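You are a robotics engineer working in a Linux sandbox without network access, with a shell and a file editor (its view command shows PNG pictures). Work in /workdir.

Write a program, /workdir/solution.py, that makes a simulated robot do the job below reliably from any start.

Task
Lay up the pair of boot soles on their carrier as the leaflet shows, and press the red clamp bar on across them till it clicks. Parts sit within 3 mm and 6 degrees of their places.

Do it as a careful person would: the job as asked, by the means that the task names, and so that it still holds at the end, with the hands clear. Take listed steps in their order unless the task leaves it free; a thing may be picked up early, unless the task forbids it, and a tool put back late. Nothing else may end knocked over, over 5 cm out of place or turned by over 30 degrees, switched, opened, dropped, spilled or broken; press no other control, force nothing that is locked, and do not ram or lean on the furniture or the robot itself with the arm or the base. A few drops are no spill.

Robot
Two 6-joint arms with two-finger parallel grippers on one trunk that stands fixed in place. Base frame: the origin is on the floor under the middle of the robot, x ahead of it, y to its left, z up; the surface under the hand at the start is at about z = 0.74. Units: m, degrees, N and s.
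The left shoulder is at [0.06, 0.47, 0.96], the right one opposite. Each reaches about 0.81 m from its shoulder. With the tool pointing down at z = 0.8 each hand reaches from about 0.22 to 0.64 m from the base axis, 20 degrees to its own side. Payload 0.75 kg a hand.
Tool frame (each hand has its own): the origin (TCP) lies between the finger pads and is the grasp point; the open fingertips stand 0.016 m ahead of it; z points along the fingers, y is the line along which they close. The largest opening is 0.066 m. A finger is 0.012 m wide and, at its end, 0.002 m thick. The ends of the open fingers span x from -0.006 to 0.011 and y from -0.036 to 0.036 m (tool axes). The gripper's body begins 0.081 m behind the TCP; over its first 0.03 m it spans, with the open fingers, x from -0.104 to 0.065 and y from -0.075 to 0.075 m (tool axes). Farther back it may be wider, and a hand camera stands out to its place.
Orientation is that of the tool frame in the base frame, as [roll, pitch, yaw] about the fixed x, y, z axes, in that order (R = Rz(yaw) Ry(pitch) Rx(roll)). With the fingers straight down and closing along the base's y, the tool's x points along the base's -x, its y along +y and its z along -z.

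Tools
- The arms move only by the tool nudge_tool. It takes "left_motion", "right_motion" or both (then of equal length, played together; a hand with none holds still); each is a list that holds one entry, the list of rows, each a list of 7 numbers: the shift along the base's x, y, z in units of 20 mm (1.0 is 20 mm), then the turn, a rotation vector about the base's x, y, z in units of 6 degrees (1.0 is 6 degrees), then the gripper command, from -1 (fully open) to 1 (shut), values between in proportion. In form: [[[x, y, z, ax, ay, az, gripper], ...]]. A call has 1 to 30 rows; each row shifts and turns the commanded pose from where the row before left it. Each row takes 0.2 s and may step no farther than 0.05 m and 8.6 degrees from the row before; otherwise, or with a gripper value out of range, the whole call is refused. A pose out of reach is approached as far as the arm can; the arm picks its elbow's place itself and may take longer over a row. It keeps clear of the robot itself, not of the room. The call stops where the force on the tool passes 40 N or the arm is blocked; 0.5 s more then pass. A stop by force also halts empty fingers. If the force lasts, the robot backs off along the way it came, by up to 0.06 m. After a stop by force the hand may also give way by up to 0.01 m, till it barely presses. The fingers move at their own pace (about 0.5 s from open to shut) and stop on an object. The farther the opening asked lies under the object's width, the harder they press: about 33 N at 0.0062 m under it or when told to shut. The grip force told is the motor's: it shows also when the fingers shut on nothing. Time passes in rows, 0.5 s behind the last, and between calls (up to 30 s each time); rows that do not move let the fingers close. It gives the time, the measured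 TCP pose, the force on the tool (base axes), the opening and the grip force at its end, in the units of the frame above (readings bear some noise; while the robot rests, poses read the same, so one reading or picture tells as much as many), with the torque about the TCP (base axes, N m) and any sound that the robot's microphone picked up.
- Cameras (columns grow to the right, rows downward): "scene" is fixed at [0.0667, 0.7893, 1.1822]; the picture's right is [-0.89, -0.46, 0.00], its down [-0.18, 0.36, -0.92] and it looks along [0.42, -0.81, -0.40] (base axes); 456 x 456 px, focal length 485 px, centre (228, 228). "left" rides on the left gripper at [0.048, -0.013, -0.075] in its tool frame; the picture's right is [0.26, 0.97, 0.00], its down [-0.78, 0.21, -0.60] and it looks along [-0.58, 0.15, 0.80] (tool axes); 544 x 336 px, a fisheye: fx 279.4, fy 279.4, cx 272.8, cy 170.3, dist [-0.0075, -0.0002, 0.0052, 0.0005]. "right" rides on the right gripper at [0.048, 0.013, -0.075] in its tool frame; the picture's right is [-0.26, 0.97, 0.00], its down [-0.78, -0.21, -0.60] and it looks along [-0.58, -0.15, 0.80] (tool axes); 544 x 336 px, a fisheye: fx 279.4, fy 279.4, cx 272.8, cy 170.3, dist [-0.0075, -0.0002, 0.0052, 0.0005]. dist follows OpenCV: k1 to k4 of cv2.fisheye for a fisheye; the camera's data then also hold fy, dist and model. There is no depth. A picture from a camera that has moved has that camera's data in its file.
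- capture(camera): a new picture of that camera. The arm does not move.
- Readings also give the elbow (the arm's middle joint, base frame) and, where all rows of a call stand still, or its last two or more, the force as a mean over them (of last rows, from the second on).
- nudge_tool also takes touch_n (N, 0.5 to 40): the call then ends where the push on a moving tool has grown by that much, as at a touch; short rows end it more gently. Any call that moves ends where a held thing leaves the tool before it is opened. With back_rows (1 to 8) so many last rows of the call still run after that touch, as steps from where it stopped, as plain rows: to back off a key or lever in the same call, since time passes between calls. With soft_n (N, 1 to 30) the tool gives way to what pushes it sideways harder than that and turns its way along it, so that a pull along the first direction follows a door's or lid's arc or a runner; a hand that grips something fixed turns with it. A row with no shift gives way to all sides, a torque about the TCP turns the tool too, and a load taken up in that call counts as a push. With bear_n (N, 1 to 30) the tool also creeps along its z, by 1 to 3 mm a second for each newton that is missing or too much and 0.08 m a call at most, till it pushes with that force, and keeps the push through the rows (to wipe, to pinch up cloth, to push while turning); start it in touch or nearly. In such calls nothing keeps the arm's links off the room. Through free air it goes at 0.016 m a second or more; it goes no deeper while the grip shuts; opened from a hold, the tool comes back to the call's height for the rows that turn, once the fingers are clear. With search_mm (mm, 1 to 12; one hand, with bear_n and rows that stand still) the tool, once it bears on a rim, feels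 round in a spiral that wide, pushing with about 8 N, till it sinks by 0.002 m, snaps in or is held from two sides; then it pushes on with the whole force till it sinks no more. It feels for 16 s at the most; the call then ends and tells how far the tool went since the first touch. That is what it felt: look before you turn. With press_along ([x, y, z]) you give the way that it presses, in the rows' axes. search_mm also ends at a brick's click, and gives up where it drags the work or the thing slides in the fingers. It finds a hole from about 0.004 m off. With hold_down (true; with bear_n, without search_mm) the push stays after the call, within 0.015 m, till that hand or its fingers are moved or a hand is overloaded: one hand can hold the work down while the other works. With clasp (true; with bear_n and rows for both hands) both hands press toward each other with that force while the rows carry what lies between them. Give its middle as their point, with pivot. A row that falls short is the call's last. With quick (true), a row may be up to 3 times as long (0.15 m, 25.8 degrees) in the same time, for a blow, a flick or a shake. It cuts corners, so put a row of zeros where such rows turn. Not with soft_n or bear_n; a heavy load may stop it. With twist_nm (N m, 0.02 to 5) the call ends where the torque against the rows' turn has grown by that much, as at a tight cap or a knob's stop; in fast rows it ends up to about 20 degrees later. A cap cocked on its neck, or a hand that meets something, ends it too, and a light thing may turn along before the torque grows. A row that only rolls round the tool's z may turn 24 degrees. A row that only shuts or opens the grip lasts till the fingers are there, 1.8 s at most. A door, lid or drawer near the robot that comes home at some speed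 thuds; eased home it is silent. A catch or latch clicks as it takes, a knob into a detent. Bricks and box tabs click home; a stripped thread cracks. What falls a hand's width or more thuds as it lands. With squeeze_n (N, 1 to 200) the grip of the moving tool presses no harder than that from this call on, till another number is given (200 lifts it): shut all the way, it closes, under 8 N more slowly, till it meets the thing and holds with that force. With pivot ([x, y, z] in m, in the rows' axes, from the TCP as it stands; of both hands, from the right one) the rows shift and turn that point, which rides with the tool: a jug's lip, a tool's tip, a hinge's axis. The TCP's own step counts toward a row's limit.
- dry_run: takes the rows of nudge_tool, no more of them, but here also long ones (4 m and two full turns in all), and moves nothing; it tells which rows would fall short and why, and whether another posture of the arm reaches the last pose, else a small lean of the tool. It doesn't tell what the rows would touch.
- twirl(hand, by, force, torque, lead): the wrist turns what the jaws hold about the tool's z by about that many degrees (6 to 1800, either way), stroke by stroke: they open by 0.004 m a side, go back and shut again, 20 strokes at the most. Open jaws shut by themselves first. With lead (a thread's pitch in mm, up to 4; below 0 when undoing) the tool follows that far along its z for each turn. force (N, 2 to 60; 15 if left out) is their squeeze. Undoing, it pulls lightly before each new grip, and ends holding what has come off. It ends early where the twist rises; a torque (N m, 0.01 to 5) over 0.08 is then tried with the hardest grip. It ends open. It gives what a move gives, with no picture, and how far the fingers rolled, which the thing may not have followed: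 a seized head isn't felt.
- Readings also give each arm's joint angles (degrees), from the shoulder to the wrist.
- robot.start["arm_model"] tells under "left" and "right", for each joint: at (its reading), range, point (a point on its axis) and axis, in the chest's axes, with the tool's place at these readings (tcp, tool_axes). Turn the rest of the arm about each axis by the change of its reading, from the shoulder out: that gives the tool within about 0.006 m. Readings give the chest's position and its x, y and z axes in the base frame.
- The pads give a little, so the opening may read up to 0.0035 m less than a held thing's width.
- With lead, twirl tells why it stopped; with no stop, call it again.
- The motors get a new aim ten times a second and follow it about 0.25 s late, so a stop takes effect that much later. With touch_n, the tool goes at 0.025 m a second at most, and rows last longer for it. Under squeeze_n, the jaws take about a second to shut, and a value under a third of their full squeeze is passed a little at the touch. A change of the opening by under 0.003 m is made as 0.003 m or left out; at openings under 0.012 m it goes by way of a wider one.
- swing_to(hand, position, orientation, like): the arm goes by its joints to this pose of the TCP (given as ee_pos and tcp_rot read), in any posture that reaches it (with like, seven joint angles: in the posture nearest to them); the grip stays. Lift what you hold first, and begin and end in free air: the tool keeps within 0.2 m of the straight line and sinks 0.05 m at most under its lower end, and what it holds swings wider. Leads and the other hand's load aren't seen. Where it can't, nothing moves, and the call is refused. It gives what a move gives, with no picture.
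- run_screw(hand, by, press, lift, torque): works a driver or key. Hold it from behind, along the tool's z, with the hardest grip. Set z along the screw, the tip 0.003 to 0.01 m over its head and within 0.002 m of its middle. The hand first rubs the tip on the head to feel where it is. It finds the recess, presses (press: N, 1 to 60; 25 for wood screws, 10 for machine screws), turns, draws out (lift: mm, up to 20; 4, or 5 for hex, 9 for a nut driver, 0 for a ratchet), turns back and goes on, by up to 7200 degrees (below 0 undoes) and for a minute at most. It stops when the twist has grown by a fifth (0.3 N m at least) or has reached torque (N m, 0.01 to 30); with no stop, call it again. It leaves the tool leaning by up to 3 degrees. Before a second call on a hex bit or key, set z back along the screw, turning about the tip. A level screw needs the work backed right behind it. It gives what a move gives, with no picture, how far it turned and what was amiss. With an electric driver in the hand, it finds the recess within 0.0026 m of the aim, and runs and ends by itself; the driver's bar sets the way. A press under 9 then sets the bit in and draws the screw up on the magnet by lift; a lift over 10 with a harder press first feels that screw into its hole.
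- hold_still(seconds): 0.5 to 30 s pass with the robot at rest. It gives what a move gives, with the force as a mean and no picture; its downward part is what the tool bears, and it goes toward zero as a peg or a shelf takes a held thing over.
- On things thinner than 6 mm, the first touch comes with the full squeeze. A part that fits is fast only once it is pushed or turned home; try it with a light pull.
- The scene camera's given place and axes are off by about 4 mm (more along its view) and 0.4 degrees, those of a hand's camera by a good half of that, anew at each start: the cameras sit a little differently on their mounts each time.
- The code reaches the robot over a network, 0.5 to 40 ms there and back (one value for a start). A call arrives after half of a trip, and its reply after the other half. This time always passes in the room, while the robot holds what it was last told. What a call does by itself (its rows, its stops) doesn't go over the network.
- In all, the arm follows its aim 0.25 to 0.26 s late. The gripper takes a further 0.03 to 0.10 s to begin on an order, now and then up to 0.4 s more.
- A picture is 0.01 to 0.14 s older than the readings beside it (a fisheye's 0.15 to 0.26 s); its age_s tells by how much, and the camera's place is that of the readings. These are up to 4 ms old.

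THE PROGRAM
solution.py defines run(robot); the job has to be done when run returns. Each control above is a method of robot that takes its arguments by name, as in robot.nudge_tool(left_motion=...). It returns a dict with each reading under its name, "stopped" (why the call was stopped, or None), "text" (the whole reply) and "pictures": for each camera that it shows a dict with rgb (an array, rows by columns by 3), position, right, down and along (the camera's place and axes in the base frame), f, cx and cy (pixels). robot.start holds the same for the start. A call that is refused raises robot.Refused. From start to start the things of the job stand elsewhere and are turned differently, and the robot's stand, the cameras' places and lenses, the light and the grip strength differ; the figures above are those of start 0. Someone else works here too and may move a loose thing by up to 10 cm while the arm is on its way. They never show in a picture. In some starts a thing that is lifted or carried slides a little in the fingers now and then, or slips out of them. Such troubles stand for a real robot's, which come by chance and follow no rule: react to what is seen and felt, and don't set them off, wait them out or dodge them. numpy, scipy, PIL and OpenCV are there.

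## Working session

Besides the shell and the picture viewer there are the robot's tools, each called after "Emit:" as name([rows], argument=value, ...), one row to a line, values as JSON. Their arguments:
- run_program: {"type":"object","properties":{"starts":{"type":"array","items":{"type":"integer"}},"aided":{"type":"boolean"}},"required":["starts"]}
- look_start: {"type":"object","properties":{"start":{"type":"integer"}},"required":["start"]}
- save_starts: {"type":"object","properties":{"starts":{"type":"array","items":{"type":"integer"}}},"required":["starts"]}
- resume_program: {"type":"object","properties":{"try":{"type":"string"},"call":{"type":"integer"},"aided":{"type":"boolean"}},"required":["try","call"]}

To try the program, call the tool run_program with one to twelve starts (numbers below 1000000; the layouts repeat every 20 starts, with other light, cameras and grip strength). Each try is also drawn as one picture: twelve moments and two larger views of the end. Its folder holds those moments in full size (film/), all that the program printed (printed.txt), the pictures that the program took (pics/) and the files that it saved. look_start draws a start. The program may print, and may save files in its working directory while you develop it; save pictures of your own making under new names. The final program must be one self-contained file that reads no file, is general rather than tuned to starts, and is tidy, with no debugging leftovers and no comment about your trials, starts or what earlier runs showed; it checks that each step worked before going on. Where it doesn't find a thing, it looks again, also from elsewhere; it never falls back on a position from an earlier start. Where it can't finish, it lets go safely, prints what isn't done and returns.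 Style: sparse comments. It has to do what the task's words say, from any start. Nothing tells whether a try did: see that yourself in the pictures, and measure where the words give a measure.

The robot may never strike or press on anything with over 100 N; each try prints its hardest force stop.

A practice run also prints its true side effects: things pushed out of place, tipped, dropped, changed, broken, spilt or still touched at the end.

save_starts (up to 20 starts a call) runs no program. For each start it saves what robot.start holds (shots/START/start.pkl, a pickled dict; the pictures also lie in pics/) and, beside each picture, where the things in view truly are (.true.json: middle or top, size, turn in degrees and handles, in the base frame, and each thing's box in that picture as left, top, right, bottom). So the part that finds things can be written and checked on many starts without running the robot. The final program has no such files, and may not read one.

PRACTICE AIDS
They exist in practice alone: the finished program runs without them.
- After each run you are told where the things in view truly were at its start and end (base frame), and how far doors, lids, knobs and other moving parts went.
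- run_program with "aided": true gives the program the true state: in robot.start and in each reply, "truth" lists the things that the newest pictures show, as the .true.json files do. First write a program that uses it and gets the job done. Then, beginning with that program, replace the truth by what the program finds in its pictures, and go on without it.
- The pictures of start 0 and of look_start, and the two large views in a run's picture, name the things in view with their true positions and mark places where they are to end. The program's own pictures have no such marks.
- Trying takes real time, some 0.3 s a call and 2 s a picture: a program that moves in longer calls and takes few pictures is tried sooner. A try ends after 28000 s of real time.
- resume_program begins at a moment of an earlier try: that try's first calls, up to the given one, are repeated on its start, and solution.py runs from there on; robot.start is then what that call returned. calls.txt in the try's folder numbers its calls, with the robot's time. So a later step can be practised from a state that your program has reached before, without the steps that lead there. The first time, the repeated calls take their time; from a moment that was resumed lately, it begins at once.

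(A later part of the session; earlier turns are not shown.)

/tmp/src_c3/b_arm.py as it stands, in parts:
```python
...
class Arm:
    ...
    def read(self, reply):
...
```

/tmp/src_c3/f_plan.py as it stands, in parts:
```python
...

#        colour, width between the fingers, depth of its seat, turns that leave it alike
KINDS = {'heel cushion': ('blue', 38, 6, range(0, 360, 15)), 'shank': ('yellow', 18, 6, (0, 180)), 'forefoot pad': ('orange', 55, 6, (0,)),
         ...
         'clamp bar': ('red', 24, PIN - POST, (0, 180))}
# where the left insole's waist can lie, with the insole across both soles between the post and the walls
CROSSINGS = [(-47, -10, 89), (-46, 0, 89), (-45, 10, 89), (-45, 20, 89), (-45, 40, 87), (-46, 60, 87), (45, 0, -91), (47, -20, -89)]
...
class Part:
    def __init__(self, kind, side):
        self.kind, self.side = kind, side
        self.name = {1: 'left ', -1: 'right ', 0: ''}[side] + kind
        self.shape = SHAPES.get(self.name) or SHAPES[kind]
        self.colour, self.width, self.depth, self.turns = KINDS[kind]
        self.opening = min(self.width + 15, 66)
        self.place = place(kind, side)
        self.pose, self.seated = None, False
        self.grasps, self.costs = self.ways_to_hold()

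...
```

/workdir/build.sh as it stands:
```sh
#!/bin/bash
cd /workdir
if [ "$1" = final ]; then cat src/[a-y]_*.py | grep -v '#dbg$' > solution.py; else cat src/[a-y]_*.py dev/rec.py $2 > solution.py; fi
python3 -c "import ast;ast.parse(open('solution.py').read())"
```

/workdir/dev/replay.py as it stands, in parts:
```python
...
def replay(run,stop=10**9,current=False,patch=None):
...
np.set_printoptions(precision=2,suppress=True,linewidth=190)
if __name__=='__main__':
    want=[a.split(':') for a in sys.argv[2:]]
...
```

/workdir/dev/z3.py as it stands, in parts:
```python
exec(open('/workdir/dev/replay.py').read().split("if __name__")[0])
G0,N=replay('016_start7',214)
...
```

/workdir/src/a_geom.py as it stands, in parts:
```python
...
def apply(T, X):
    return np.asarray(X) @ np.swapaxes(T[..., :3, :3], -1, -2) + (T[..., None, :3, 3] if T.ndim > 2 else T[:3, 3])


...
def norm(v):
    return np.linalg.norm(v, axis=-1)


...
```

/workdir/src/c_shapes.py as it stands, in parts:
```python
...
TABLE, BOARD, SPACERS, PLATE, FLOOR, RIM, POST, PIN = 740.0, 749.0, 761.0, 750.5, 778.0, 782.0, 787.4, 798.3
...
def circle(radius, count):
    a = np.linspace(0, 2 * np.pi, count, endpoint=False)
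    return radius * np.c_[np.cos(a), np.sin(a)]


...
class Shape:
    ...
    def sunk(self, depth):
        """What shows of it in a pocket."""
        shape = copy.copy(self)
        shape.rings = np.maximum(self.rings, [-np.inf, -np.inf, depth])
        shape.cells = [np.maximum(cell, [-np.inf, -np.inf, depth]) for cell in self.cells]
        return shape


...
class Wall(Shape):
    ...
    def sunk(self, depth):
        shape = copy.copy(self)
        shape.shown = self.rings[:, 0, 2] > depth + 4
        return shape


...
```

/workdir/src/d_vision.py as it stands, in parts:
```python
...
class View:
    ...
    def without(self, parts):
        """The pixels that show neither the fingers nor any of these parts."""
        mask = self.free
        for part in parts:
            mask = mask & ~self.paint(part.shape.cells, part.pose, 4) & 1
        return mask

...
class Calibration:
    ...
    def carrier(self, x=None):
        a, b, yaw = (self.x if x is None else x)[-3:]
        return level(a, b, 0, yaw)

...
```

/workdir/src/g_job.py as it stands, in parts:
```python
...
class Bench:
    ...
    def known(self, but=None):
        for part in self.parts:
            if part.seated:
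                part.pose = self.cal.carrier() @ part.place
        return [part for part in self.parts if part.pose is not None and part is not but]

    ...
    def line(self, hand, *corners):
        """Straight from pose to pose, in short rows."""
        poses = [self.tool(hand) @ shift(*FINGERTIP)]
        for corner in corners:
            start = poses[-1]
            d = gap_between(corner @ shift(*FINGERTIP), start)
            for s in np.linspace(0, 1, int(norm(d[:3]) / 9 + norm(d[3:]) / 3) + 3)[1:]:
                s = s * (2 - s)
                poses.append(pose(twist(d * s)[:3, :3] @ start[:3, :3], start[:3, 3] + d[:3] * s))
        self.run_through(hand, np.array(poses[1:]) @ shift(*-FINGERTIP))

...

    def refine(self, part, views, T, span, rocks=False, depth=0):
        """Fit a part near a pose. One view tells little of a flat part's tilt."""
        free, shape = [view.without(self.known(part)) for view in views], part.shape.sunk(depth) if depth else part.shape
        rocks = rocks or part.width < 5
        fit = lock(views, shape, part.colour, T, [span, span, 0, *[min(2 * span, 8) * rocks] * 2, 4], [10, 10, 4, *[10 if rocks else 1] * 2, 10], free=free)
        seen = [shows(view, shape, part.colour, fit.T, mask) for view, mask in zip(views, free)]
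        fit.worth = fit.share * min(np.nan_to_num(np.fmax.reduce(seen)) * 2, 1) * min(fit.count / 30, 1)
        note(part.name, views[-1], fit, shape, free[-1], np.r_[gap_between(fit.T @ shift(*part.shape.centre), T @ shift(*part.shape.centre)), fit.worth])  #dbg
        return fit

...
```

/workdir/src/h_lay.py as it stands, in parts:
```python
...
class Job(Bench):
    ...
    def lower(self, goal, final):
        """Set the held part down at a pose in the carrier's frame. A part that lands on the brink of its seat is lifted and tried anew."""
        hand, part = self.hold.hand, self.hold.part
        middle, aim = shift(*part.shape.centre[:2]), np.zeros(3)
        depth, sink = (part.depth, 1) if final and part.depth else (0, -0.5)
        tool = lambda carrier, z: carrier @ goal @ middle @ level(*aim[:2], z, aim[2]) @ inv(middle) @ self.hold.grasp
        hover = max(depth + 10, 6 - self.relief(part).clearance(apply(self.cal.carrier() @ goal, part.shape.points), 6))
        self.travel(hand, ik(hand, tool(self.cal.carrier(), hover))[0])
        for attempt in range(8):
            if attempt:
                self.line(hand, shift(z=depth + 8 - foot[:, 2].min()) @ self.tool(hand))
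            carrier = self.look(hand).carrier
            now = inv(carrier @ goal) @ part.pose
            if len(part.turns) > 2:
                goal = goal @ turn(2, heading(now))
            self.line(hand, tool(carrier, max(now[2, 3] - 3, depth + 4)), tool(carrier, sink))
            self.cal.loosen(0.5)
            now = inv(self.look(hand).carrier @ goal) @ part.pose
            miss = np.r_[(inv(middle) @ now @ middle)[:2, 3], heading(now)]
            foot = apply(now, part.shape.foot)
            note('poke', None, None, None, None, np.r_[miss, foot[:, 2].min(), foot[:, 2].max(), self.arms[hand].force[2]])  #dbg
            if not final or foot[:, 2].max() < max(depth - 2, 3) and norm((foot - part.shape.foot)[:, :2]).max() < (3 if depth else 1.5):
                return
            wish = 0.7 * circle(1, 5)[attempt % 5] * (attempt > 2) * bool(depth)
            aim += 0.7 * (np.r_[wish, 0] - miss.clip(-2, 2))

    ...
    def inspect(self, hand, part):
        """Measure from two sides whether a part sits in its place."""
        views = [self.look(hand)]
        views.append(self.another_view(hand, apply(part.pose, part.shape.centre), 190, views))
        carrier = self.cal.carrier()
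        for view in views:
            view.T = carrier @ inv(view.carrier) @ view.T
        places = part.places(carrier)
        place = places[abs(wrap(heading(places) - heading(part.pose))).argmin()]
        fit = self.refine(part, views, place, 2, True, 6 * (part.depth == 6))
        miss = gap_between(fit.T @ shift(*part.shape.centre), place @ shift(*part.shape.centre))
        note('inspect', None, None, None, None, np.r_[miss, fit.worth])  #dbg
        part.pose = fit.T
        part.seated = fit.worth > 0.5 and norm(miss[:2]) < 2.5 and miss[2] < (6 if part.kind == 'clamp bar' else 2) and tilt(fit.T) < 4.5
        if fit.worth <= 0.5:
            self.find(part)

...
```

Emit:
run_program(starts=[0,7,3,14], aided=true)

```text
start 0: the program ran to its end; ended at 281 s after 132 calls; force stops 0; side effects: none; picture: runs/017_start0/film.png
truly, at the start (base frame, m): sole carrier middle [0.488, 0.0, 0.769], turned -90.0 degrees; heel counter middle [0.35, 0.213, 0.775], turned 71.0 degrees; toe guard middle [0.613, 0.208, 0.766], turned -90.0 degrees; heel cushion middle [0.442, 0.195, 0.754], turned -113.0 degrees; nylon shank middle [0.478, 0.278, 0.754], turned -90.0 degrees; forefoot pad middle [0.533, 0.2, 0.754], turned -90.0 degrees; left insole middle [0.48, -0.39, 0.763], turned -87.0 degrees; heel counter middle [0.334, -0.235, 0.775], turned -85.0 degrees; toe guard middle [0.617, -0.225, 0.766], turned -69.0 degrees; heel cushion middle [0.438, -0.243, 0.754], turned 78.0 degrees; nylon shank middle [0.392, -0.327, 0.754], turned -104.0 degrees; forefoot pad middle [0.515, -0.208, 0.754], turned -87.0 degrees; right insole middle [0.487, 0.379, 0.763], turned -90.0 degrees; clamp bar middle [0.485, -0.462, 0.756], turned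 -177.0 degrees; sole parts board middle [0.477, -0.32, 0.75], turned -87.0 degrees; sole parts board middle [0.488, 0.29, 0.75], turned -90.0 degrees
truly, at the end (base frame, m): sole carrier middle [0.488, 0.0, 0.769], turned -90.0 degrees; heel counter middle [0.35, 0.213, 0.775], turned 71.0 degrees; toe guard middle [0.613, 0.208, 0.766], turned -90.0 degrees; heel cushion middle [0.383, 0.073, 0.777], turned -117.0 degrees; nylon shank middle [0.478, 0.278, 0.754], turned -90.0 degrees; forefoot pad middle [0.533, 0.2, 0.754], turned -90.0 degrees; left insole middle [0.48, -0.39, 0.763], turned -87.0 degrees; heel counter middle [0.334, -0.235, 0.775], turned -85.0 degrees; toe guard middle [0.617, -0.225, 0.766], turned -69.0 degrees; heel cushion middle [0.438, -0.243, 0.754], turned 78.0 degrees; nylon shank middle [0.392, -0.327, 0.754], turned -104.0 degrees; forefoot pad middle [0.515, -0.208, 0.754], turned -87.0 degrees; right insole middle [0.487, 0.379, 0.763], turned -90.0 degrees; clamp bar middle [0.485, -0.462, 0.756], turned -177.0 degrees; sole parts board middle [0.488, 0.29, 0.75], turned -90.0 degrees; sole parts board middle [0.477, -0.32, 0.75], turned -87.0 degrees
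 work
    self.lay(part)
    ~~~~~~~~^^^^^^
  File "solution.py", line 1264, in lay
    raise Trouble(f'the {part.name} could not be laid')
<run_path>.Trouble: the left heel cushion could not be laid

start 7: the program ran to its end; ended at 454 s after 227 calls; force stops 0; side effects: none; picture: runs/017_start7/film.png
truly, at the start (base frame, m): sole carrier middle [0.438, 0.0, 0.769], turned -90.0 degrees; heel counter middle [0.318, 0.205, 0.775], turned -90.0 degrees; toe guard middle [0.563, 0.208, 0.766], turned -90.0 degrees; heel cushion middle [0.408, 0.195, 0.754], turned -90.0 degrees; nylon shank middle [0.471, 0.276, 0.754], turned 84.0 degrees; forefoot pad middle [0.483, 0.2, 0.754], turned -90.0 degrees; left insole middle [0.437, -0.379, 0.763], turned -90.0 degrees; heel counter middle [0.324, -0.237, 0.775], turned -78.0 degrees; toe guard middle [0.616, -0.232, 0.764], turned 47.0 degrees; heel cushion middle [0.408, -0.195, 0.754], turned -90.0 degrees; nylon shank middle [0.458, -0.261, 0.754], turned 85.0 degrees; forefoot pad middle [0.483, -0.2, 0.754], turned -90.0 degrees; right insole middle [0.437, 0.379, 0.763], turned -90.0 degrees; clamp bar middle [0.438, -0.452, 0.756], turned -180.0 degrees; sole parts board middle [0.438, 0.29, 0.75], turned -90.0 degrees; sole parts board middle [0.438, -0.31, 0.75], turned -90.0 degrees
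truly, at the end (base frame, m): sole carrier middle [0.439, 0.001, 0.769], turned -90.0 degrees; heel counter middle [0.318, 0.205, 0.775], turned -90.0 degrees; toe guard middle [0.563, 0.208, 0.766], turned -90.0 degrees; heel cushion middle [0.336, 0.075, 0.777], turned -90.0 degrees; nylon shank middle [0.471, 0.276, 0.754], turned 84.0 degrees; forefoot pad middle [0.483, 0.2, 0.754], turned -90.0 degrees; left insole middle [0.437, -0.379, 0.763], turned -90.0 degrees; heel counter middle [0.324, -0.237, 0.775], turned -78.0 degrees; toe guard middle [0.616, -0.232, 0.764], turned 47.0 degrees; heel cushion middle [0.335, -0.072, 0.78], turned -89.0 degrees; nylon shank middle [0.458, -0.261, 0.754], turned 84.0 degrees; forefoot pad middle [0.483, -0.2, 0.754], turned -90.0 degrees; right insole middle [0.437, 0.379, 0.763], turned -90.0 degrees; clamp bar middle [0.438, -0.452, 0.756], turned 180.0 degrees; sole parts board middle [0.438, 0.29, 0.75], turned -90.0 degrees; sole parts board middle [0.438, -0.31, 0.75], turned -90.0 degrees
work
    self.lay(part)
    ~~~~~~~~^^^^^^
  File "solution.py", line 1264, in lay
    raise Trouble(f'the {part.name} could not be laid')
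<run_path>.Trouble: the right heel cushion could not be laid

start 3: the program ran to its end; ended at 281 s after 130 calls; force stops 0; side effects: none; picture: runs/017_start3/film.png
truly, at the start (base frame, m): sole carrier middle [0.488, 0.1, 0.769], turned -90.0 degrees; heel counter middle [0.342, 0.3, 0.775], turned -149.0 degrees; toe guard middle [0.632, 0.324, 0.766], turned -73.0 degrees; heel cushion middle [0.449, 0.28, 0.754], turned 79.0 degrees; nylon shank middle [0.494, 0.377, 0.754], turned 117.0 degrees; forefoot pad middle [0.533, 0.3, 0.754], turned -90.0 degrees; left insole middle [0.487, -0.279, 0.763], turned -90.0 degrees; heel counter middle [0.377, -0.15, 0.775], turned -178.0 degrees; toe guard middle [0.613, -0.108, 0.766], turned -90.0 degrees; heel cushion middle [0.43, -0.077, 0.754], turned -42.0 degrees; nylon shank middle [0.652, -0.22, 0.754], turned 172.0 degrees; forefoot pad middle [0.533, -0.1, 0.754], turned -90.0 degrees; right insole middle [0.487, 0.479, 0.763], turned -90.0 degrees; clamp bar middle [0.5, -0.363, 0.756], turned -1.0 degrees; sole parts board middle [0.488, -0.21, 0.75], turned -90.0 degrees; sole parts board middle [0.488, 0.39, 0.75], turned -90.0 degrees
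truly, at the end (base frame, m): sole carrier middle [0.49, 0.096, 0.769], turned -89.0 degrees; heel counter middle [0.342, 0.3, 0.775], turned -149.0 degrees; toe guard middle [0.632, 0.324, 0.766], turned -73.0 degrees; heel cushion middle [0.386, 0.168, 0.78], turned 72.0 degrees; nylon shank middle [0.494, 0.377, 0.754], turned 117.0 degrees; forefoot pad middle [0.533, 0.3, 0.754], turned -90.0 degrees; left insole middle [0.487, -0.279, 0.763], turned -90.0 degrees; heel counter middle [0.377, -0.15, 0.775], turned -178.0 degrees; toe guard middle [0.613, -0.108, 0.766], turned -90.0 degrees; heel cushion middle [0.43, -0.077, 0.754], turned -42.0 degrees; nylon shank middle [0.652, -0.22, 0.754], turned 172.0 degrees; forefoot pad middle [0.533, -0.1, 0.754], turned -90.0 degrees; right insole middle [0.487, 0.479, 0.763], turned -90.0 degrees; clamp bar middle [0.5, -0.363, 0.756], turned -1.0 degrees; sole parts board middle [0.488, 0.39, 0.75], turned -90.0 degrees; sole parts board middle [0.488, -0.21, 0.75], turned -90.0 degrees
 work
    self.lay(part)
    ~~~~~~~~^^^^^^
  File "solution.py", line 1264, in lay
    raise Trouble(f'the {part.name} could not be laid')
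<run_path>.Trouble: the left heel cushion could not be laid

start 14: the program ran to its end; ended at 435 s after 213 calls; force stops 0; side effects: none; picture: runs/017_start14/film.png
truly, at the start (base frame, m): sole carrier middle [0.488, -0.1, 0.769], turned -90.0 degrees; heel counter middle [0.326, 0.162, 0.775], turned 117.0 degrees; toe guard middle [0.636, 0.115, 0.766], turned -94.0 degrees; heel cushion middle [0.458, 0.095, 0.754], turned -90.0 degrees; nylon shank middle [0.491, 0.174, 0.754], turned 120.0 degrees; forefoot pad middle [0.533, 0.1, 0.754], turned -90.0 degrees; left insole middle [0.5, -0.498, 0.763], turned -85.0 degrees; heel counter middle [0.367, -0.334, 0.775], turned -85.0 degrees; toe guard middle [0.611, -0.317, 0.766], turned -85.0 degrees; heel cushion middle [0.437, -0.312, 0.754], turned -175.0 degrees; nylon shank middle [0.508, -0.39, 0.754], turned 114.0 degrees; forefoot pad middle [0.531, -0.316, 0.754], turned -85.0 degrees; right insole middle [0.487, 0.279, 0.763], turned -90.0 degrees; clamp bar middle [0.507, -0.571, 0.756], turned -175.0 degrees; sole parts board middle [0.495, -0.429, 0.75], turned -85.0 degrees; sole parts board middle [0.488, 0.19, 0.75], turned -90.0 degrees
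truly, at the end (base frame, m): sole carrier middle [0.491, -0.098, 0.769], turned -91.0 degrees; heel counter middle [0.326, 0.162, 0.775], turned 117.0 degrees; toe guard middle [0.636, 0.115, 0.766], turned -94.0 degrees; heel cushion middle [0.387, -0.024, 0.777], turned -90.0 degrees; nylon shank middle [0.491, 0.174, 0.754], turned 120.0 degrees; forefoot pad middle [0.533, 0.1, 0.754], turned -90.0 degrees; left insole middle [0.5, -0.498, 0.763], turned -85.0 degrees; heel counter middle [0.367, -0.334, 0.775], turned -85.0 degrees; toe guard middle [0.611, -0.317, 0.766], turned -85.0 degrees; heel cushion middle [0.386, -0.171, 0.777], turned -178.0 degrees; nylon shank middle [0.508, -0.39, 0.754], turned 114.0 degrees; forefoot pad middle [0.531, -0.316, 0.754], turned -85.0 degrees; right insole middle [0.487, 0.279, 0.763], turned -90.0 degrees; clamp bar middle [0.507, -0.571, 0.756], turned -175.0 degrees; sole parts board middle [0.488, 0.19, 0.75], turned -90.0 degrees; sole parts board middle [0.495, -0.429, 0.75], turned -85.0 degrees
work
    self.lay(part)
    ~~~~~~~~^^^^^^
  File "solution.py", line 1264, in lay
    raise Trouble(f'the {part.name} could not be laid')
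<run_path>.Trouble: the right heel cushion could not be laid
```

```bash
cd /workdir; for s in 0 3; do grep -v ' carrier sh' runs/017_start$s/notes.txt | awk '$1>=37' | head -24 | cut -c1-150; done; grep -h "inspect\|poke" runs/017_start{7,14}/notes.txt
```

```text
37 t109 plan  left heel cushion left 0.1 10
39 t114 left heel cushion sh0.81 n60 [ 1.72  1.76 -3.87  0.33  0.01 -0.09  0.81]
41 t118 at  [-0.4   0.37  0.81  0.07  0.07  0.01]
42 t120 shut  35.0 33.3
44 t122 held sh0.76 n44 [-0.04  0.5  -1.33 -0.29 -0.14 -0.57]
44 t122 put  0.0 True
46 t126 held sh0.75 n44 [ 0.07 -0.01 -0.11 -0.03 -0.02 -0.01]
48 t129 held sh0.74 n44 [-0.04  0.04 -0.06 -0.01 -0.04 -0.01]
48 t129 poke  [-0.11  0.25 -0.04  2.02  2.21  0.6 ]
55 t141 left heel cushion sh0.84 n120 [-0.74 -0.91  0.24  6.84 -3.45  0.04  0.84]
55 t141 inspect  [-0.74 -0.91  0.24  6.84 -3.45  0.04  0.84]
55 t141 plan  left heel cushion left 0.2 10
58 t149 left heel cushion sh0.77 n60 [ 0.73  1.29 -1.99  0.24 -0.15 -0.29  0.77]
61 t156 at  [ 0.63  0.69  1.86 -0.19 -0.19 -0.1 ]
62 t157 shut  35.0 32.8
64 t159 held sh0.72 n45 [-0.66  0.14  1.12 -0.39  0.2  -0.45]
64 t159 put  0.0 True
66 t163 held sh0.76 n45 [-0.05 -0.09  0.14 -0.02  0.06 -0.01]
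68 t165 held sh0.76 n45 [-0.03 -0.06  0.2  -0.03  0.07 -0.01]
68 t165 poke  [-1.72 -0.12  0.11  0.96  1.09  0.1 ]
75 t177 left heel cushion sh0.89 n120 [-0.4  -0.67  2.37  4.83  7.1  -0.01  0.89]
75 t177 inspect  [-0.4  -0.67  2.37  4.83  7.1  -0.01  0.89]
75 t177 plan  left heel cushion left 0.1 10
77 t183 left heel cushion sh0.85 n60 [-1.47  0.55 -2.58 -0.16 -0.22  0.22  0.85]
37 t113 plan  left heel cushion left 0.1 10
39 t118 left heel cushion sh0.83 n60 [-1.56 -2.56 -2.13 -0.04 -0.14 -0.13  0.83]
42 t125 at  [ 0.28 -0.06 -1.12 -0.23 -0.07  0.02]
43 t127 shut  35.0 33.2
45 t129 held sh0.74 n45 [-0.06  0.67 -0.34 -0.16 -0.21 -0.34]
45 t129 put  0.0 True
47 t133 held sh0.69 n44 [-0.52 -0.06 -0.19 -0.03 -0.03  0.  ]
49 t136 held sh0.72 n44 [-0.56 -0.03 -0.06 -0.04 -0.01 -0.01]
49 t136 poke  [ 2.1  -0.3   0.01  2.6   2.73  1.2 ]
56 t148 left heel cushion sh0.87 n120 [-0.04 -0.92  0.26  7.48 -1.57 -0.01  0.87]
56 t148 inspect  [-0.04 -0.92  0.26  7.48 -1.57 -0.01  0.87]
56 t148 plan  left heel cushion left 0.2 10
59 t157 left heel cushion sh0.71 n60 [-0.04  0.75 -1.04  0.35  0.02  1.13  0.71]
61 t161 at  [ 0.39 -2.71  1.39 -0.42 -0.05 -0.15]
62 t163 shut  35.0 32.8
64 t165 held sh0.76 n43 [-0.45  0.51  1.44 -0.29  0.45 -0.94]
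64 t165 put  0.0 True
66 t169 held sh0.81 n43 [-0.19  0.04  0.2   0.    0.11 -0.01]
68 t171 held sh0.76 n43 [ 0.02  0.07  0.03  0.03  0.01 -0.01]
68 t171 poke  [ 0.2  -0.58  0.12 -1.34 -1.02  2.6 ]
75 t183 left heel cushion sh0.90 n120 [ 0.14 -0.91  0.57  3.86  5.18 -0.01  0.9 ]
75 t183 inspect  [ 0.14 -0.91  0.57  3.86  5.18 -0.01  0.9 ]
75 t183 plan  left heel cushion left 0.3 10
77 t190 left heel cushion sh0.73 n60 [-1.24 -0.03 -3.1  -0.18  0.16  2.71  0.73]
48 t134 poke  [ 0.47 -0.09  0.13  1.28  1.43  1.9 ]
55 t146 inspect  [-0.45 -0.45  0.9   3.59 -6.64 -0.01  0.86]
68 t171 poke  [-0.03 -0.58  0.02  0.67  0.81 -1.1 ]
75 t182 inspect  [-0.55 -0.72  0.79  6.05 -2.14 -0.01  0.88]
88 t207 poke  [-0.6  -1.25 -0.01  0.57  0.69 -0.4 ]
95 t219 inspect  [-0.22 -1.46  2.5  -1.8   2.73 -0.02  0.88]
106 t238 poke  [ 0.3  -1.4   0.12  1.62  1.79 -0.7 ]
113 t250 inspect  [-0.8  -1.65  2.41 -7.4  -3.37  0.04  0.88]
124 t268 poke  [ 0.73 -1.45 -0.11  2.59  2.62 -0.4 ]
132 t282 inspect  [ 0.03 -0.87  0.61 -0.46 -1.44  0.    0.93]
144 t306 poke  [ 0.98  1.48 -0.2   2.21  2.4   0.1 ]
151 t318 inspect  [-0.61  0.72  2.58  2.44 -5.14 -0.01  0.9 ]
162 t339 poke  [ 0.11  0.7  -0.12  1.64  1.67 -0.3 ]
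169 t351 inspect  [-0.67  0.33  0.67 -2.77 -5.53  0.03  0.87]
182 t376 poke  [ 1.27  0.41 -0.13 -0.02  0.13 -0.9 ]
189 t387 inspect  [-0.25  0.6   1.   -5.72  0.2   0.01  0.89]
202 t413 poke  [ 0.22  1.77 -0.04  1.72  1.87  1.7 ]
209 t425 inspect  [ 0.27  1.65  2.53  0.66 -3.64 -0.02  0.86]
220 t442 poke  [ 0.79  1.56 -0.24  2.21  2.43  0.1 ]
227 t454 inspect  [-0.69  0.74  2.69  2.64 -4.82 -0.    0.88]
50 t135 poke  [-0.43  0.35 -0.08  1.43  1.46  6.9 ]
57 t146 inspect  [ 0.28 -0.88  0.4   4.    4.35  0.    0.89]
71 t180 poke  [-0.02  0.95  0.16  2.31  2.63 -0.2 ]
78 t192 inspect  [0.85 0.06 0.07 3.15 5.9  0.01 0.89]
91 t216 poke  [-0.07  0.96  0.28  2.81  2.94 -0.2 ]
98 t228 inspect  [ 0.63 -0.38  0.76  1.58  5.51 -0.02  0.88]
111 t252 poke  [-0.94  0.42  0.09  0.88  0.99 -0.1 ]
118 t265 inspect  [-0.22 -0.58 -0.55  2.67  1.05  0.    0.87]
129 t286 poke  [ 1.18  0.28  0.04  1.82  2.12 -0.5 ]
136 t298 inspect  [-0.06  0.44  0.52 -5.42 -4.33  0.05  0.85]
149 t322 poke  [ 1.6  -0.04  0.04  1.31  1.61 -0.1 ]
156 t334 inspect  [-0.07  0.48  0.67 -6.4  -1.87  0.    0.9 ]
168 t356 poke  [1.97 0.27 0.46 1.89 2.19 0.4 ]
175 t368 inspect  [ 0.56  0.87  2.24 -1.27 -7.12 -0.02  0.85]
186 t386 poke  [ 1.   -0.04  0.32  2.64  2.86 -1.3 ]
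193 t398 inspect  [-0.31  0.13  0.3  -2.9  -6.81 -0.    0.91]
206 t423 poke  [ 1.48 -0.02 -0.01  2.12  2.24 -0.9 ]
213 t435 inspect  [-0.36  0.48  0.56 -3.59 -4.56  0.02  0.88]
```

```bash
cd /workdir; cat > dev/ed.py <<'E'
def sub(f,a,b,n=1):
    s=open('/workdir/src/'+f).read(); assert a in s,(f,a); open('/workdir/src/'+f,'w').write(s.replace(a,b) if n==0 else s.replace(a,b,n))
def between(f,a,b,new):
    s=open('/workdir/src/'+f).read(); i=s.index(a); j=s.index(b,i) if b else len(s); open('/workdir/src/'+f,'w').write(s[:i]+new+s[j:])
E
python3 - <<'E'
exec(open('/workdir/dev/ed.py').read())
between('f_plan.py','#        colour, width','# where the left','''# colour, width between the fingers, depth of the seat, play in it, turns that leave the part alike
KINDS = {'heel cushion': ('blue', 38, 6, 1.0, range(0, 360, 15)), 'shank': ('yellow', 18, 6, 1.1, (0, 180)),
         'forefoot pad': ('orange', 55, 6, 1.0, (0,)), 'heel counter': ('white', 3, 6, 1.6, (0,)), 'toe guard': ('black', 3, 6, 1.6, (0,)),
         'insole': ('teal', 57, 0, 1.5, (0,)), 'clamp bar': ('red', 24, PIN - POST, 3.0, (0, 180))}
''')
sub('f_plan.py','self.depth, self.turns = KINDS','self.depth, self.play, self.turns = KINDS')
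sub('h_lay.py','''            foot = apply(now, part.shape.foot)
''','''            foot, ways = apply(now, self.hold.shape.foot), circle(1, 24).T
            overhang = ((foot[:, :2] @ ways).max(0) - (part.shape.foot[:, :2] @ ways).max(0)).max()
''')
sub('h_lay.py','np.r_[miss, foot[:, 2].min()','np.r_[miss, overhang, foot[:, 2].min()')
sub('h_lay.py','norm((foot - part.shape.foot)[:, :2]).max() < (3 if depth else 1.5)','overhang < part.play + 0.12 * attempt')
sub('h_lay.py','fit = self.refine(part, views, place, 2, True, 6 * (part.depth == 6))','fit = self.refine(part, views, place, 2)')
sub('h_lay.py',"(6 if part.kind == 'clamp bar' else 2)","(6 if part.kind == 'clamp bar' else 1.7)")
sub('g_job.py','rocks=False, depth=0):','rocks=False):')
sub('g_job.py','''        free, shape = [view.without(self.known(part)) for view in views], part.shape.sunk(depth) if depth else part.shape
''','''        sunk = part.depth == 6 and norm(apply(T, part.shape.centre) - apply(self.cal.carrier() @ part.place, part.shape.centre)) < 6
        free, shape = [view.without(self.known(part)) for view in views], part.shape.sunk(FLOOR - T[2, 3]) if sunk else part.shape
''')
E
cat > dev/z4.py <<'E'
exec(open('/workdir/dev/replay.py').read().split("if __name__")[0])
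def patch(G):
    old=G['Job'].inspect
    def inspect(self,hand,part):
        r=G['Job'].refine
        def refine(s,part,views,T,span,rocks=False,depth=0):
            f=r(s,part,views,T,span,False,depth); m=G['shift'](*part.shape.centre); print(G['gap_between'](f.T@m,T@m),'%.2f'%f.share); return r(s,part,views,T,span,rocks,depth)
        G['Job'].refine=refine; old(self,hand,part); G['Job'].refine=r
    G['Job'].inspect=inspect
replay(sys.argv[1],patch=patch)
E
python3 dev/z4.py 017_start7; ./build.sh dev
```

```text
[-0.45 -0.55 -0.11 -0.12 -0.95 -0.39] 0.81
[-0.45 -0.57  0.05  0.03 -0.64 -0.44] 0.86
[-0.17 -1.43  2.38 -0.34  0.38 -0.02] 0.88
[-0.69 -1.68  2.23 -0.67  0.31 -0.05] 0.87
[ 0.   -0.87  0.6  -0.23 -0.28 -0.01] 0.93
[-0.72  0.68  2.7   0.01 -0.7  -0.02] 0.87
[-0.64  0.26  0.05  0.05 -0.8   0.4 ] 0.83
[ 0.03  0.69  0.05 -1.19 -0.06  0.1 ] 0.83
[ 0.34  1.67  2.67  0.44 -0.39  0.03] 0.84
[-0.83  0.65  2.77 -0.18 -0.64  0.01] 0.86
Trouble the right heel cushion could not be laid
```

```bash
cd /workdir; sed -i "s/'clamp bar' else 1.7)/'clamp bar' else 1.5)/" src/h_lay.py; ./build.sh dev
```

```text
(no output)
```

Emit:
run_program(starts=[0,7,3], aided=true)

```text
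start 0: the program ran to its end; ended at 517 s after 249 calls; force stops 0; side effects: none; picture: runs/018_start0/film.png
truly, at the start (base frame, m): sole carrier middle [0.488, 0.0, 0.769], turned -90.0 degrees; heel counter middle [0.35, 0.213, 0.775], turned 71.0 degrees; toe guard middle [0.613, 0.208, 0.766], turned -90.0 degrees; heel cushion middle [0.442, 0.195, 0.754], turned -113.0 degrees; nylon shank middle [0.478, 0.278, 0.754], turned -90.0 degrees; forefoot pad middle [0.533, 0.2, 0.754], turned -90.0 degrees; left insole middle [0.48, -0.39, 0.763], turned -87.0 degrees; heel counter middle [0.334, -0.235, 0.775], turned -85.0 degrees; toe guard middle [0.617, -0.225, 0.766], turned -69.0 degrees; heel cushion middle [0.438, -0.243, 0.754], turned 78.0 degrees; nylon shank middle [0.392, -0.327, 0.754], turned -104.0 degrees; forefoot pad middle [0.515, -0.208, 0.754], turned -87.0 degrees; right insole middle [0.487, 0.379, 0.763], turned -90.0 degrees; clamp bar middle [0.485, -0.462, 0.756], turned -177.0 degrees; sole parts board middle [0.477, -0.32, 0.75], turned -87.0 degrees; sole parts board middle [0.488, 0.29, 0.75], turned -90.0 degrees
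truly, at the end (base frame, m): sole carrier middle [0.487, 0.001, 0.769], turned -90.0 degrees; heel counter middle [0.369, 0.075, 0.798], turned -90.0 degrees; toe guard middle [0.613, 0.208, 0.766], turned -90.0 degrees; heel cushion middle [0.383, 0.074, 0.777], turned -113.0 degrees; nylon shank middle [0.466, 0.075, 0.777], turned -92.0 degrees; forefoot pad middle [0.556, 0.065, 0.777], turned -97.0 degrees; left insole middle [0.48, -0.39, 0.763], turned -87.0 degrees; heel counter middle [0.334, -0.235, 0.775], turned -85.0 degrees; toe guard middle [0.617, -0.225, 0.766], turned -69.0 degrees; heel cushion middle [0.382, -0.073, 0.777], turned 79.0 degrees; nylon shank middle [0.465, -0.074, 0.777], turned 92.0 degrees; forefoot pad middle [0.556, -0.064, 0.777], turned -83.0 degrees; right insole middle [0.487, 0.379, 0.763], turned -90.0 degrees; clamp bar middle [0.485, -0.462, 0.756], turned -177.0 degrees; sole parts board middle [0.477, -0.32, 0.75], turned -87.0 degrees; sole parts board middle [0.488, 0.29, 0.75], turned -90.0 degrees
 work
    self.lay(part)
    ~~~~~~~~^^^^^^
  File "solution.py", line 1266, in lay
    raise Trouble(f'the {part.name} could not be laid')
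<run_path>.Trouble: the left heel counter could not be laid

start 7: the program ran to its end; ended at 666 s after 319 calls; force stops 0; side effects: none; picture: runs/018_start7/film.png
truly, at the start (base frame, m): sole carrier middle [0.438, 0.0, 0.769], turned -90.0 degrees; heel counter middle [0.318, 0.205, 0.775], turned -90.0 degrees; toe guard middle [0.563, 0.208, 0.766], turned -90.0 degrees; heel cushion middle [0.408, 0.195, 0.754], turned -90.0 degrees; nylon shank middle [0.471, 0.276, 0.754], turned 84.0 degrees; forefoot pad middle [0.483, 0.2, 0.754], turned -90.0 degrees; left insole middle [0.437, -0.379, 0.763], turned -90.0 degrees; heel counter middle [0.324, -0.237, 0.775], turned -78.0 degrees; toe guard middle [0.616, -0.232, 0.764], turned 47.0 degrees; heel cushion middle [0.408, -0.195, 0.754], turned -90.0 degrees; nylon shank middle [0.458, -0.261, 0.754], turned 85.0 degrees; forefoot pad middle [0.483, -0.2, 0.754], turned -90.0 degrees; right insole middle [0.437, 0.379, 0.763], turned -90.0 degrees; clamp bar middle [0.438, -0.452, 0.756], turned -180.0 degrees; sole parts board middle [0.438, 0.29, 0.75], turned -90.0 degrees; sole parts board middle [0.438, -0.31, 0.75], turned -90.0 degrees
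truly, at the end (base frame, m): sole carrier middle [0.445, 0.0, 0.769], turned -91.0 degrees; heel counter middle [0.328, 0.068, 0.807], turned -92.0 degrees; toe guard middle [0.563, 0.208, 0.766], turned -90.0 degrees; heel cushion middle [0.341, 0.075, 0.777], turned -89.0 degrees; nylon shank middle [0.423, 0.074, 0.777], turned -93.0 degrees; forefoot pad middle [0.514, 0.064, 0.777], turned -98.0 degrees; left insole middle [0.437, -0.379, 0.763], turned -90.0 degrees; heel counter middle [0.324, -0.237, 0.775], turned -78.0 degrees; toe guard middle [0.616, -0.232, 0.764], turned 47.0 degrees; heel cushion middle [0.34, -0.072, 0.777], turned -90.0 degrees; nylon shank middle [0.421, -0.074, 0.777], turned 92.0 degrees; forefoot pad middle [0.514, -0.064, 0.777], turned -85.0 degrees; right insole middle [0.437, 0.379, 0.763], turned -90.0 degrees; clamp bar middle [0.438, -0.452, 0.756], turned -180.0 degrees; sole parts board middle [0.438, -0.31, 0.75], turned -90.0 degrees; sole parts board middle [0.438, 0.29, 0.75], turned -90.0 degrees
 work
    self.lay(part)
    ~~~~~~~~^^^^^^
  File "solution.py", line 1266, in lay
    raise Trouble(f'the {part.name} could not be laid')
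<run_path>.Trouble: the left heel counter could not be laid

start 3: the program ran to its end; ended at 829 s after 425 calls; force stops 0; side effects: none; picture: runs/018_start3/film.png
truly, at the start (base frame, m): sole carrier middle [0.488, 0.1, 0.769], turned -90.0 degrees; heel counter middle [0.342, 0.3, 0.775], turned -149.0 degrees; toe guard middle [0.632, 0.324, 0.766], turned -73.0 degrees; heel cushion middle [0.449, 0.28, 0.754], turned 79.0 degrees; nylon shank middle [0.494, 0.377, 0.754], turned 117.0 degrees; forefoot pad middle [0.533, 0.3, 0.754], turned -90.0 degrees; left insole middle [0.487, -0.279, 0.763], turned -90.0 degrees; heel counter middle [0.377, -0.15, 0.775], turned -178.0 degrees; toe guard middle [0.613, -0.108, 0.766], turned -90.0 degrees; heel cushion middle [0.43, -0.077, 0.754], turned -42.0 degrees; nylon shank middle [0.652, -0.22, 0.754], turned 172.0 degrees; forefoot pad middle [0.533, -0.1, 0.754], turned -90.0 degrees; right insole middle [0.487, 0.479, 0.763], turned -90.0 degrees; clamp bar middle [0.5, -0.363, 0.756], turned -1.0 degrees; sole parts board middle [0.488, -0.21, 0.75], turned -90.0 degrees; sole parts board middle [0.488, 0.39, 0.75], turned -90.0 degrees
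truly, at the end (base frame, m): sole carrier middle [0.481, 0.101, 0.769], turned -91.0 degrees; heel counter middle [0.365, 0.176, 0.798], turned -91.0 degrees; toe guard middle [0.632, 0.324, 0.766], turned -73.0 degrees; heel cushion middle [0.378, 0.176, 0.777], turned 26.0 degrees; nylon shank middle [0.46, 0.175, 0.777], turned 87.0 degrees; forefoot pad middle [0.551, 0.164, 0.777], turned -98.0 degrees; left insole middle [0.487, -0.279, 0.763], turned -90.0 degrees; heel counter middle [0.377, -0.15, 0.775], turned -178.0 degrees; toe guard middle [0.613, -0.108, 0.766], turned -90.0 degrees; heel cushion middle [0.375, 0.028, 0.777], turned -28.0 degrees; nylon shank middle [0.457, 0.027, 0.777], turned 92.0 degrees; forefoot pad middle [0.549, 0.036, 0.777], turned -84.0 degrees; right insole middle [0.488, 0.48, 0.763], turned -90.0 degrees; clamp bar middle [0.5, -0.363, 0.756], turned -1.0 degrees; sole parts board middle [0.488, -0.21, 0.75], turned -90.0 degrees; sole parts board middle [0.488, 0.39, 0.75], turned -90.0 degrees
 work
    self.lay(part)
    ~~~~~~~~^^^^^^
  File "solution.py", line 1266, in lay
    raise Trouble(f'the {part.name} could not be laid')
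<run_path>.Trouble: the left heel counter could not be laid
```

```bash
cd /workdir; cat > dev/n.sh <<'E'
#!/bin/bash
# n.sh run [pattern] : condensed notes
grep -v ' carrier sh\| held sh\| shut \| put \| at  ' /workdir/runs/$1/notes.txt | awk -v a=${2:-37} -v b=${3:-9999} '$1+0>=a && $1+0<=b' | sed 's/ t[0-9]* / /; s/  */ /g; s/\[ /[/' | cut -c1-${4:-110}
E
chmod +x dev/n.sh; dev/n.sh 018_start0 | grep "plan\|poke\|inspect\|TROUB\|TEXT\|counter"; echo;  dev/n.sh 018_start3 | grep "plan\|poke\|inspect\|TROUB\|TEXT" | head -70
```

```text
37 plan left heel cushion left 0.1 10
48 poke [0.41 0.13 0.06 0.43 2.27 2.36 4.8 ]
55 inspect [-0.24 -0.78 -0.74 -0.1 -0.09 -0.13 0.82]
55 plan right heel cushion right 0.1 10
68 poke [-0.44 -0.85 0.46 0.95 2.12 2.29 0.1 ]
75 inspect [-0.71 -0.01 0. 0.43 -0.72 0.71 0.87]
75 plan left shank left 0.1 10
89 poke [0.27 -0.74 0.24 0.89 3.36 3.64 -0.4 ]
96 inspect [-0.19 0.4 0.66 0.45 -0.78 -0.04 0.81]
96 plan right shank right 0.8 5
109 poke [-0.43 -0.07 0.39 0.53 2.96 3.07 0. ]
116 inspect [0.26 -0.23 -1.02 0.39 1.22 0.61 0.91]
116 plan left forefoot pad left 0.6 25
129 poke [-0.81 0.44 -0.35 0.91 2.05 2.27 -0.3 ]
136 inspect [-0.36 0.38 0.18 -0.62 -0.62 -0.04 0.92]
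136 plan right forefoot pad right 0.8 25
150 poke [-0.65 -0.73 0.41 0.76 0.52 0.83 0.5 ]
157 inspect [-0.72 -0.36 -0.1 0.26 -0.53 0.11 0.94]
157 plan left heel counter left 0.4 5
160 left heel counter sh0.79 n155 [1.08 0.53 -0.13 -0.49 0.37 0.48 0.79]
170 poke [-0.04 0.04 0.36 0.26 1.22 2.22 -0.1 ]
177 left heel counter sh0.93 n216 [-0.79 0.38 2.07 0.2 0.01 -0.13 0.93]
177 inspect [-0.79 0.38 2.07 0.2 0.01 -0.13 0.93]
177 plan left heel counter left 0.4 5
179 left heel counter sh0.90 n101 [-0.22 -0.42 -0.52 -0.12 -0.17 0.07 0.9 ]
188 poke [0.4 0.35 0.37 0.5 1.7 2.76 -0.2 ]
195 left heel counter sh0.94 n215 [-0.8 -0.1 2.2 0.28 0.08 -0.02 0.94]
195 inspect [-0.8 -0.1 2.2 0.28 0.08 -0.02 0.94]
195 plan left heel counter left 0.4 5
197 left heel counter sh0.91 n100 [-0.15 -0.17 -0.73 -0.3 0.02 -0.29 0.91]
206 poke [-0.14 -0.3 0.18 0.39 2.03 3.23 0. ]
213 left heel counter sh0.94 n215 [-0.62 0.06 2.12 0.17 0.13 -0.5 0.94]
213 inspect [-0.62 0.06 2.12 0.17 0.13 -0.5 0.94]
213 plan left heel counter left 0.4 5
215 left heel counter sh0.92 n101 [-0.68 -0.42 -0.97 -0.11 -0.15 -0.01 0.92]
224 poke [0.35 -0.27 0.26 0.46 1.77 3.1 0.1 ]
231 left heel counter sh0.94 n215 [-0.77 0.47 2.08 0.27 -0.02 -0.15 0.94]
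231 inspect [-0.77 0.47 2.08 0.27 -0.02 -0.15 0.94]
231 plan left heel counter left 0.4 5
233 left heel counter sh0.91 n101 [-0.35 0.32 -0.81 -0.17 -0.1 0.04 0.91]
242 poke [0.26 -0.79 0.3 0.9 1.91 2.44 -0.8 ]
249 left heel counter sh0.94 n212 [-1.14 0.17 2.09 -0. 0.3 -0.4 0.94]
249 inspect [-1.14 0.17 2.09 -0. 0.3 -0.4 0.94]

37 plan left heel cushion left 0.1 10
50 plan left heel cushion left 0.1 10
60 TROUBLE the fingers missed the left heel cushion
60 plan left heel cushion left 0.1 10
73 plan left heel cushion left 0.1 10
83 TROUBLE the fingers missed the left heel cushion
83 plan left heel cushion left 0.1 10
90 TEXT ["left joints allow a turn about the tool's z of: [190.0, -150.0]", 'stopped in row 3 (left hand): the
90 TROUBLE the left arm stopped: stopped in row 3 (left hand): the held thing left the tool; the commanded pos
107 plan left heel cushion left 0.1 10
119 poke [0.48 1.57 -0.37 1.64 3.49 3.63 2. ]
123 poke [0.45 -1.15 0.03 1.22 3.48 3.61 0.4 ]
127 poke [1.26 0.1 0.01 1.26 3.31 3.66 -0.2 ]
131 poke [-0.41 -0.6 -0.08 0.72 3.38 3.6 3.7 ]
138 inspect [-0.43 -0.31 0.27 1.38 -0.81 -0.21 0.82]
138 plan right heel cushion right 0.1 10
151 poke [2.36 1.63 0.1 2.86 3.12 3.19 1.7 ]
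155 poke [0.5 0.13 0.28 0.52 2.84 3.04 -0.1 ]
162 inspect [0.89 1.67 3.15 0.11 -0.37 0.02 0.81]
162 plan right heel cushion left 0.1 10
175 poke [-0.01 0.06 -0.24 0.07 1. 1.1 0.3 ]
182 inspect [-0.78 0.02 -0.18 0.87 -0.35 -0.1 0.86]
182 plan left shank left 0.1 10
193 poke [-1.05 0.52 -0.2 1.24 2.55 2.75 2.2 ]
197 poke [0.75 -0.59 -0.25 1.06 3.91 4.48 0.5 ]
201 poke [0.33 -0.54 -0.12 0.7 2.7 2.92 2.3 ]
208 inspect [0.5 -0.36 -1.08 -1.21 0.03 -0.29 0.89]
208 plan right shank right 1.9 35
224 poke [3.15 1.25 0.2 3.42 5.16 5.92 1.1 ]
228 poke [0.77 1.58 0.06 1.79 5.42 5.66 0.2 ]
232 poke [-0.99 -0.62 -0.21 1.11 4.28 4.68 -0.1 ]
236 poke [2.93 0.35 0.32 2.95 3.71 5.03 0.7 ]
240 poke [-0.56 -0.46 0.24 0.83 1.56 1.68 -1.1 ]
247 inspect [-0.13 0.39 -0.3 2.16 0.92 0.8 0.89]
247 plan left forefoot pad left 0.1 10
261 poke [-0.87 -0.23 0.02 0.22 -1.21 -0.45 3.6 ]
268 inspect [-0.89 -0.09 -0.11 -0.05 -0.31 0.36 0.92]
268 plan right forefoot pad right 6.3 -45
280 poke [3.59 0.85 -0.05 4.02 6.3 7.19 0.2 ]
284 poke [3.47 1.52 -0.06 3.9 7.42 8.82 0.6 ]
288 poke [0.92 0.15 0.17 1.29 3.42 4.03 -0.5 ]
292 poke [-0.5 0.13 0.71 0.58 1.53 1.79 1.4 ]
300 inspect [3.3 -0.03 4.21 2.64 -2.83 2.99 0.72]
300 plan right forefoot pad left 1.0 35
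311 TROUBLE the fingers missed the right forefoot pad
311 plan right forefoot pad left 1.1 35
323 poke [-1.32 0.33 -0.34 0.26 0.31 0.72 -0.5 ]
330 inspect [-0.88 0.26 -0.16 -0.43 -0.34 -0.4 0.94]
330 plan left heel counter left 0.5 10
341 poke [0.59 1.12 0.35 1.25 1.6 2.46 4.5 ]
349 inspect [-0.6 -0.17 1.57 0.42 -1.04 -0.16 0.86]
349 plan left heel counter left 0.4 5
360 poke [-0.59 0.02 0.18 0.7 1.25 1.88 1. ]
367 inspect [-0.31 0.17 2.11 0.28 0.01 -0.26 0.93]
367 plan left heel counter left 0.4 5
378 poke [-0.14 -0.18 0.21 0.29 1.16 1.31 1.5 ]
385 inspect [-0.36 0.25 2.49 0.36 0.18 0.04 0.93]
385 plan left heel counter left 0.4 5
396 poke [-0.16 -0.04 0.35 0.38 1.44 1.98 3.6 ]
403 inspect [-0.4 0.16 2.26 0.32 0.09 -0.14 0.93]
403 plan left heel counter left 0.4 5
414 poke [-1.35 1.18 0.54 1.9 6.88 7.24 12.9 ]
418 poke [-0.31 0.63 -0. 0.69 1.09 2.97 -0.6 ]
425 inspect [-0.39 0.25 2.22 0.24 0.11 -0.5 0.93]
```

```bash
cd /workdir; grep -v ' carrier sh' runs/018_start3/notes.txt | awk '$1>=37 && $1<=119' | sed 's/  */ /g' | cut -c1-400; python3 - <<'E'
import pickle
log=pickle.load(open('/workdir/runs/018_start3/log.pkl','rb'))
last=None
for k,(n,kw,r) in enumerate(log[:120]):
    t=[t for t in r.get('truth',[]) if t['name']=='heel cushion' and t['centre'][1]>0.1]
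    if t and t!=last: print(k,n,t[0]['centre'],t[0]['tilt']); last=t
E
```

```text
37 t113 plan left heel cushion left 0.1 10
39 t118 left heel cushion sh0.12 n60 [-9.08 7.55 1.03 0. 0.08 -0.01 0.1 ]
46 t137 left heel cushion sh0.80 n180 [-0.72 -0.72 0.05 -0.11 -0.39 0.04 0.8 ]
46 t137 left heel cushion sh0.80 n180 [ 1.78 -0.74 8.98 -0.05 -0.4 0.06 0.8 ]
50 t147 left heel cushion sh0.73 n120 [ 0.43 -1.97 1.64 17.13 9.66 0.08 0.73]
50 t147 plan left heel cushion left 0.1 10
52 t152 left heel cushion sh0.69 n60 [ 0.33 3.37 -4.56 0.32 -0.11 -7.65 0.69]
55 t158 at [ 0.81 -1.79 7.25 -0.29 -0.11 -0.43]
56 t160 shut 0.0 23.5
60 t166 TROUBLE the fingers missed the left heel cushion
60 t166 plan left heel cushion left 0.1 10
62 t169 left heel cushion sh0.23 n60 [-0.11 9.19 0.56 0.07 -0.06 -2.85 0.23]
69 t188 left heel cushion sh0.84 n180 [ 0.11 0.59 0.23 -0.21 0. 0.01 0.84]
69 t188 left heel cushion sh0.84 n180 [ 0.13 0.61 9.13 -0.16 -0. 0.01 0.84]
73 t197 left heel cushion sh0.72 n120 [ 1.42 -1.06 0.53 9.91 15.02 -0.05 0.72]
73 t197 plan left heel cushion left 0.1 10
75 t202 left heel cushion sh0.81 n60 [-1.1 2.52 -4.33 0.01 -0.07 -1.71 0.81]
78 t209 at [ 3.06 -1.67 4.32 -0.33 -0.36 -0.28]
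79 t210 shut 0.0 25.9
83 t216 TROUBLE the fingers missed the left heel cushion
83 t216 plan left heel cushion left 0.1 10
85 t220 left heel cushion sh0.56 n60 [-0.88 11.43 0.01 -0.16 -0.16 1.19 0.56]
88 t226 at [ 2.53 -1.48 4.08 -0.34 -0.45 -0.02]
89 t228 shut 34.8 32.9
90 TEXT ["left joints allow a turn about the tool's z of: [190.0, -150.0]", 'stopped in row 3 (left hand): the held thing left the tool; the commanded pose is now the measured one']
90 t229 TROUBLE the left arm stopped: stopped in row 3 (left hand): the held thing left the tool; the commanded pose is now the measured one
103 t255 left heel cushion sh0.86 n180 [ 0.3 -0.72 -0.64 -0.45 0.01 0.02 0.86]
103 t255 left heel cushion sh0.85 n180 [ 0.31 -0.69 8.28 -0.45 -0.01 0.02 0.85]
107 t265 left heel cushion sh0.71 n120 [ 1.85 -0.68 1.21 3.32 16.35 -0.09 0.71]
107 t265 plan left heel cushion left 0.1 10
109 t270 left heel cushion sh0.84 n60 [-1.62 0.91 -5.11 0.09 -0.13 -3.48 0.84]
112 t277 at [ 1.26 1.25 2.1 -0.2 -0.18 -0.2 ]
113 t278 shut 35.3 33.2
115 t280 held sh0.43 n46 [ 1.73 1.14 -1.33 -0.32 -0.1 0.05]
115 t280 held wide sh0.65 n45 [ 2.96 0.58 -3.31 0.78 -8.83 0.63]
115 t280 put 0.0 True
117 t285 held sh0.65 n46 [ 0.33 -0.1 -0.17 -0.04 -0.09 -0.05]
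119 t288 held sh0.62 n46 [ 0.27 0. -0.11 -0.02 -0.1 -0.02]
119 t288 poke [ 0.48 1.57 -0.37 1.64 3.49 3.63 2. ]
0 start [0.449, 0.28, 0.754] 0
38 nudge_tool [0.424, 0.297, 0.754] 0
56 nudge_tool [0.425, 0.311, 0.754] 1
58 nudge_tool [0.425, 0.312, 0.754] 0
79 nudge_tool [0.424, 0.324, 0.754] 0
80 nudge_tool [0.424, 0.323, 0.754] 0
89 nudge_tool [0.424, 0.323, 0.754] 1
90 nudge_tool [0.424, 0.348, 0.754] 0
113 nudge_tool [0.424, 0.351, 0.756] 7
114 nudge_tool [0.424, 0.351, 0.779] 7
116 nudge_tool [0.385, 0.174, 0.797] 9
118 nudge_tool [0.385, 0.175, 0.783] 8
```

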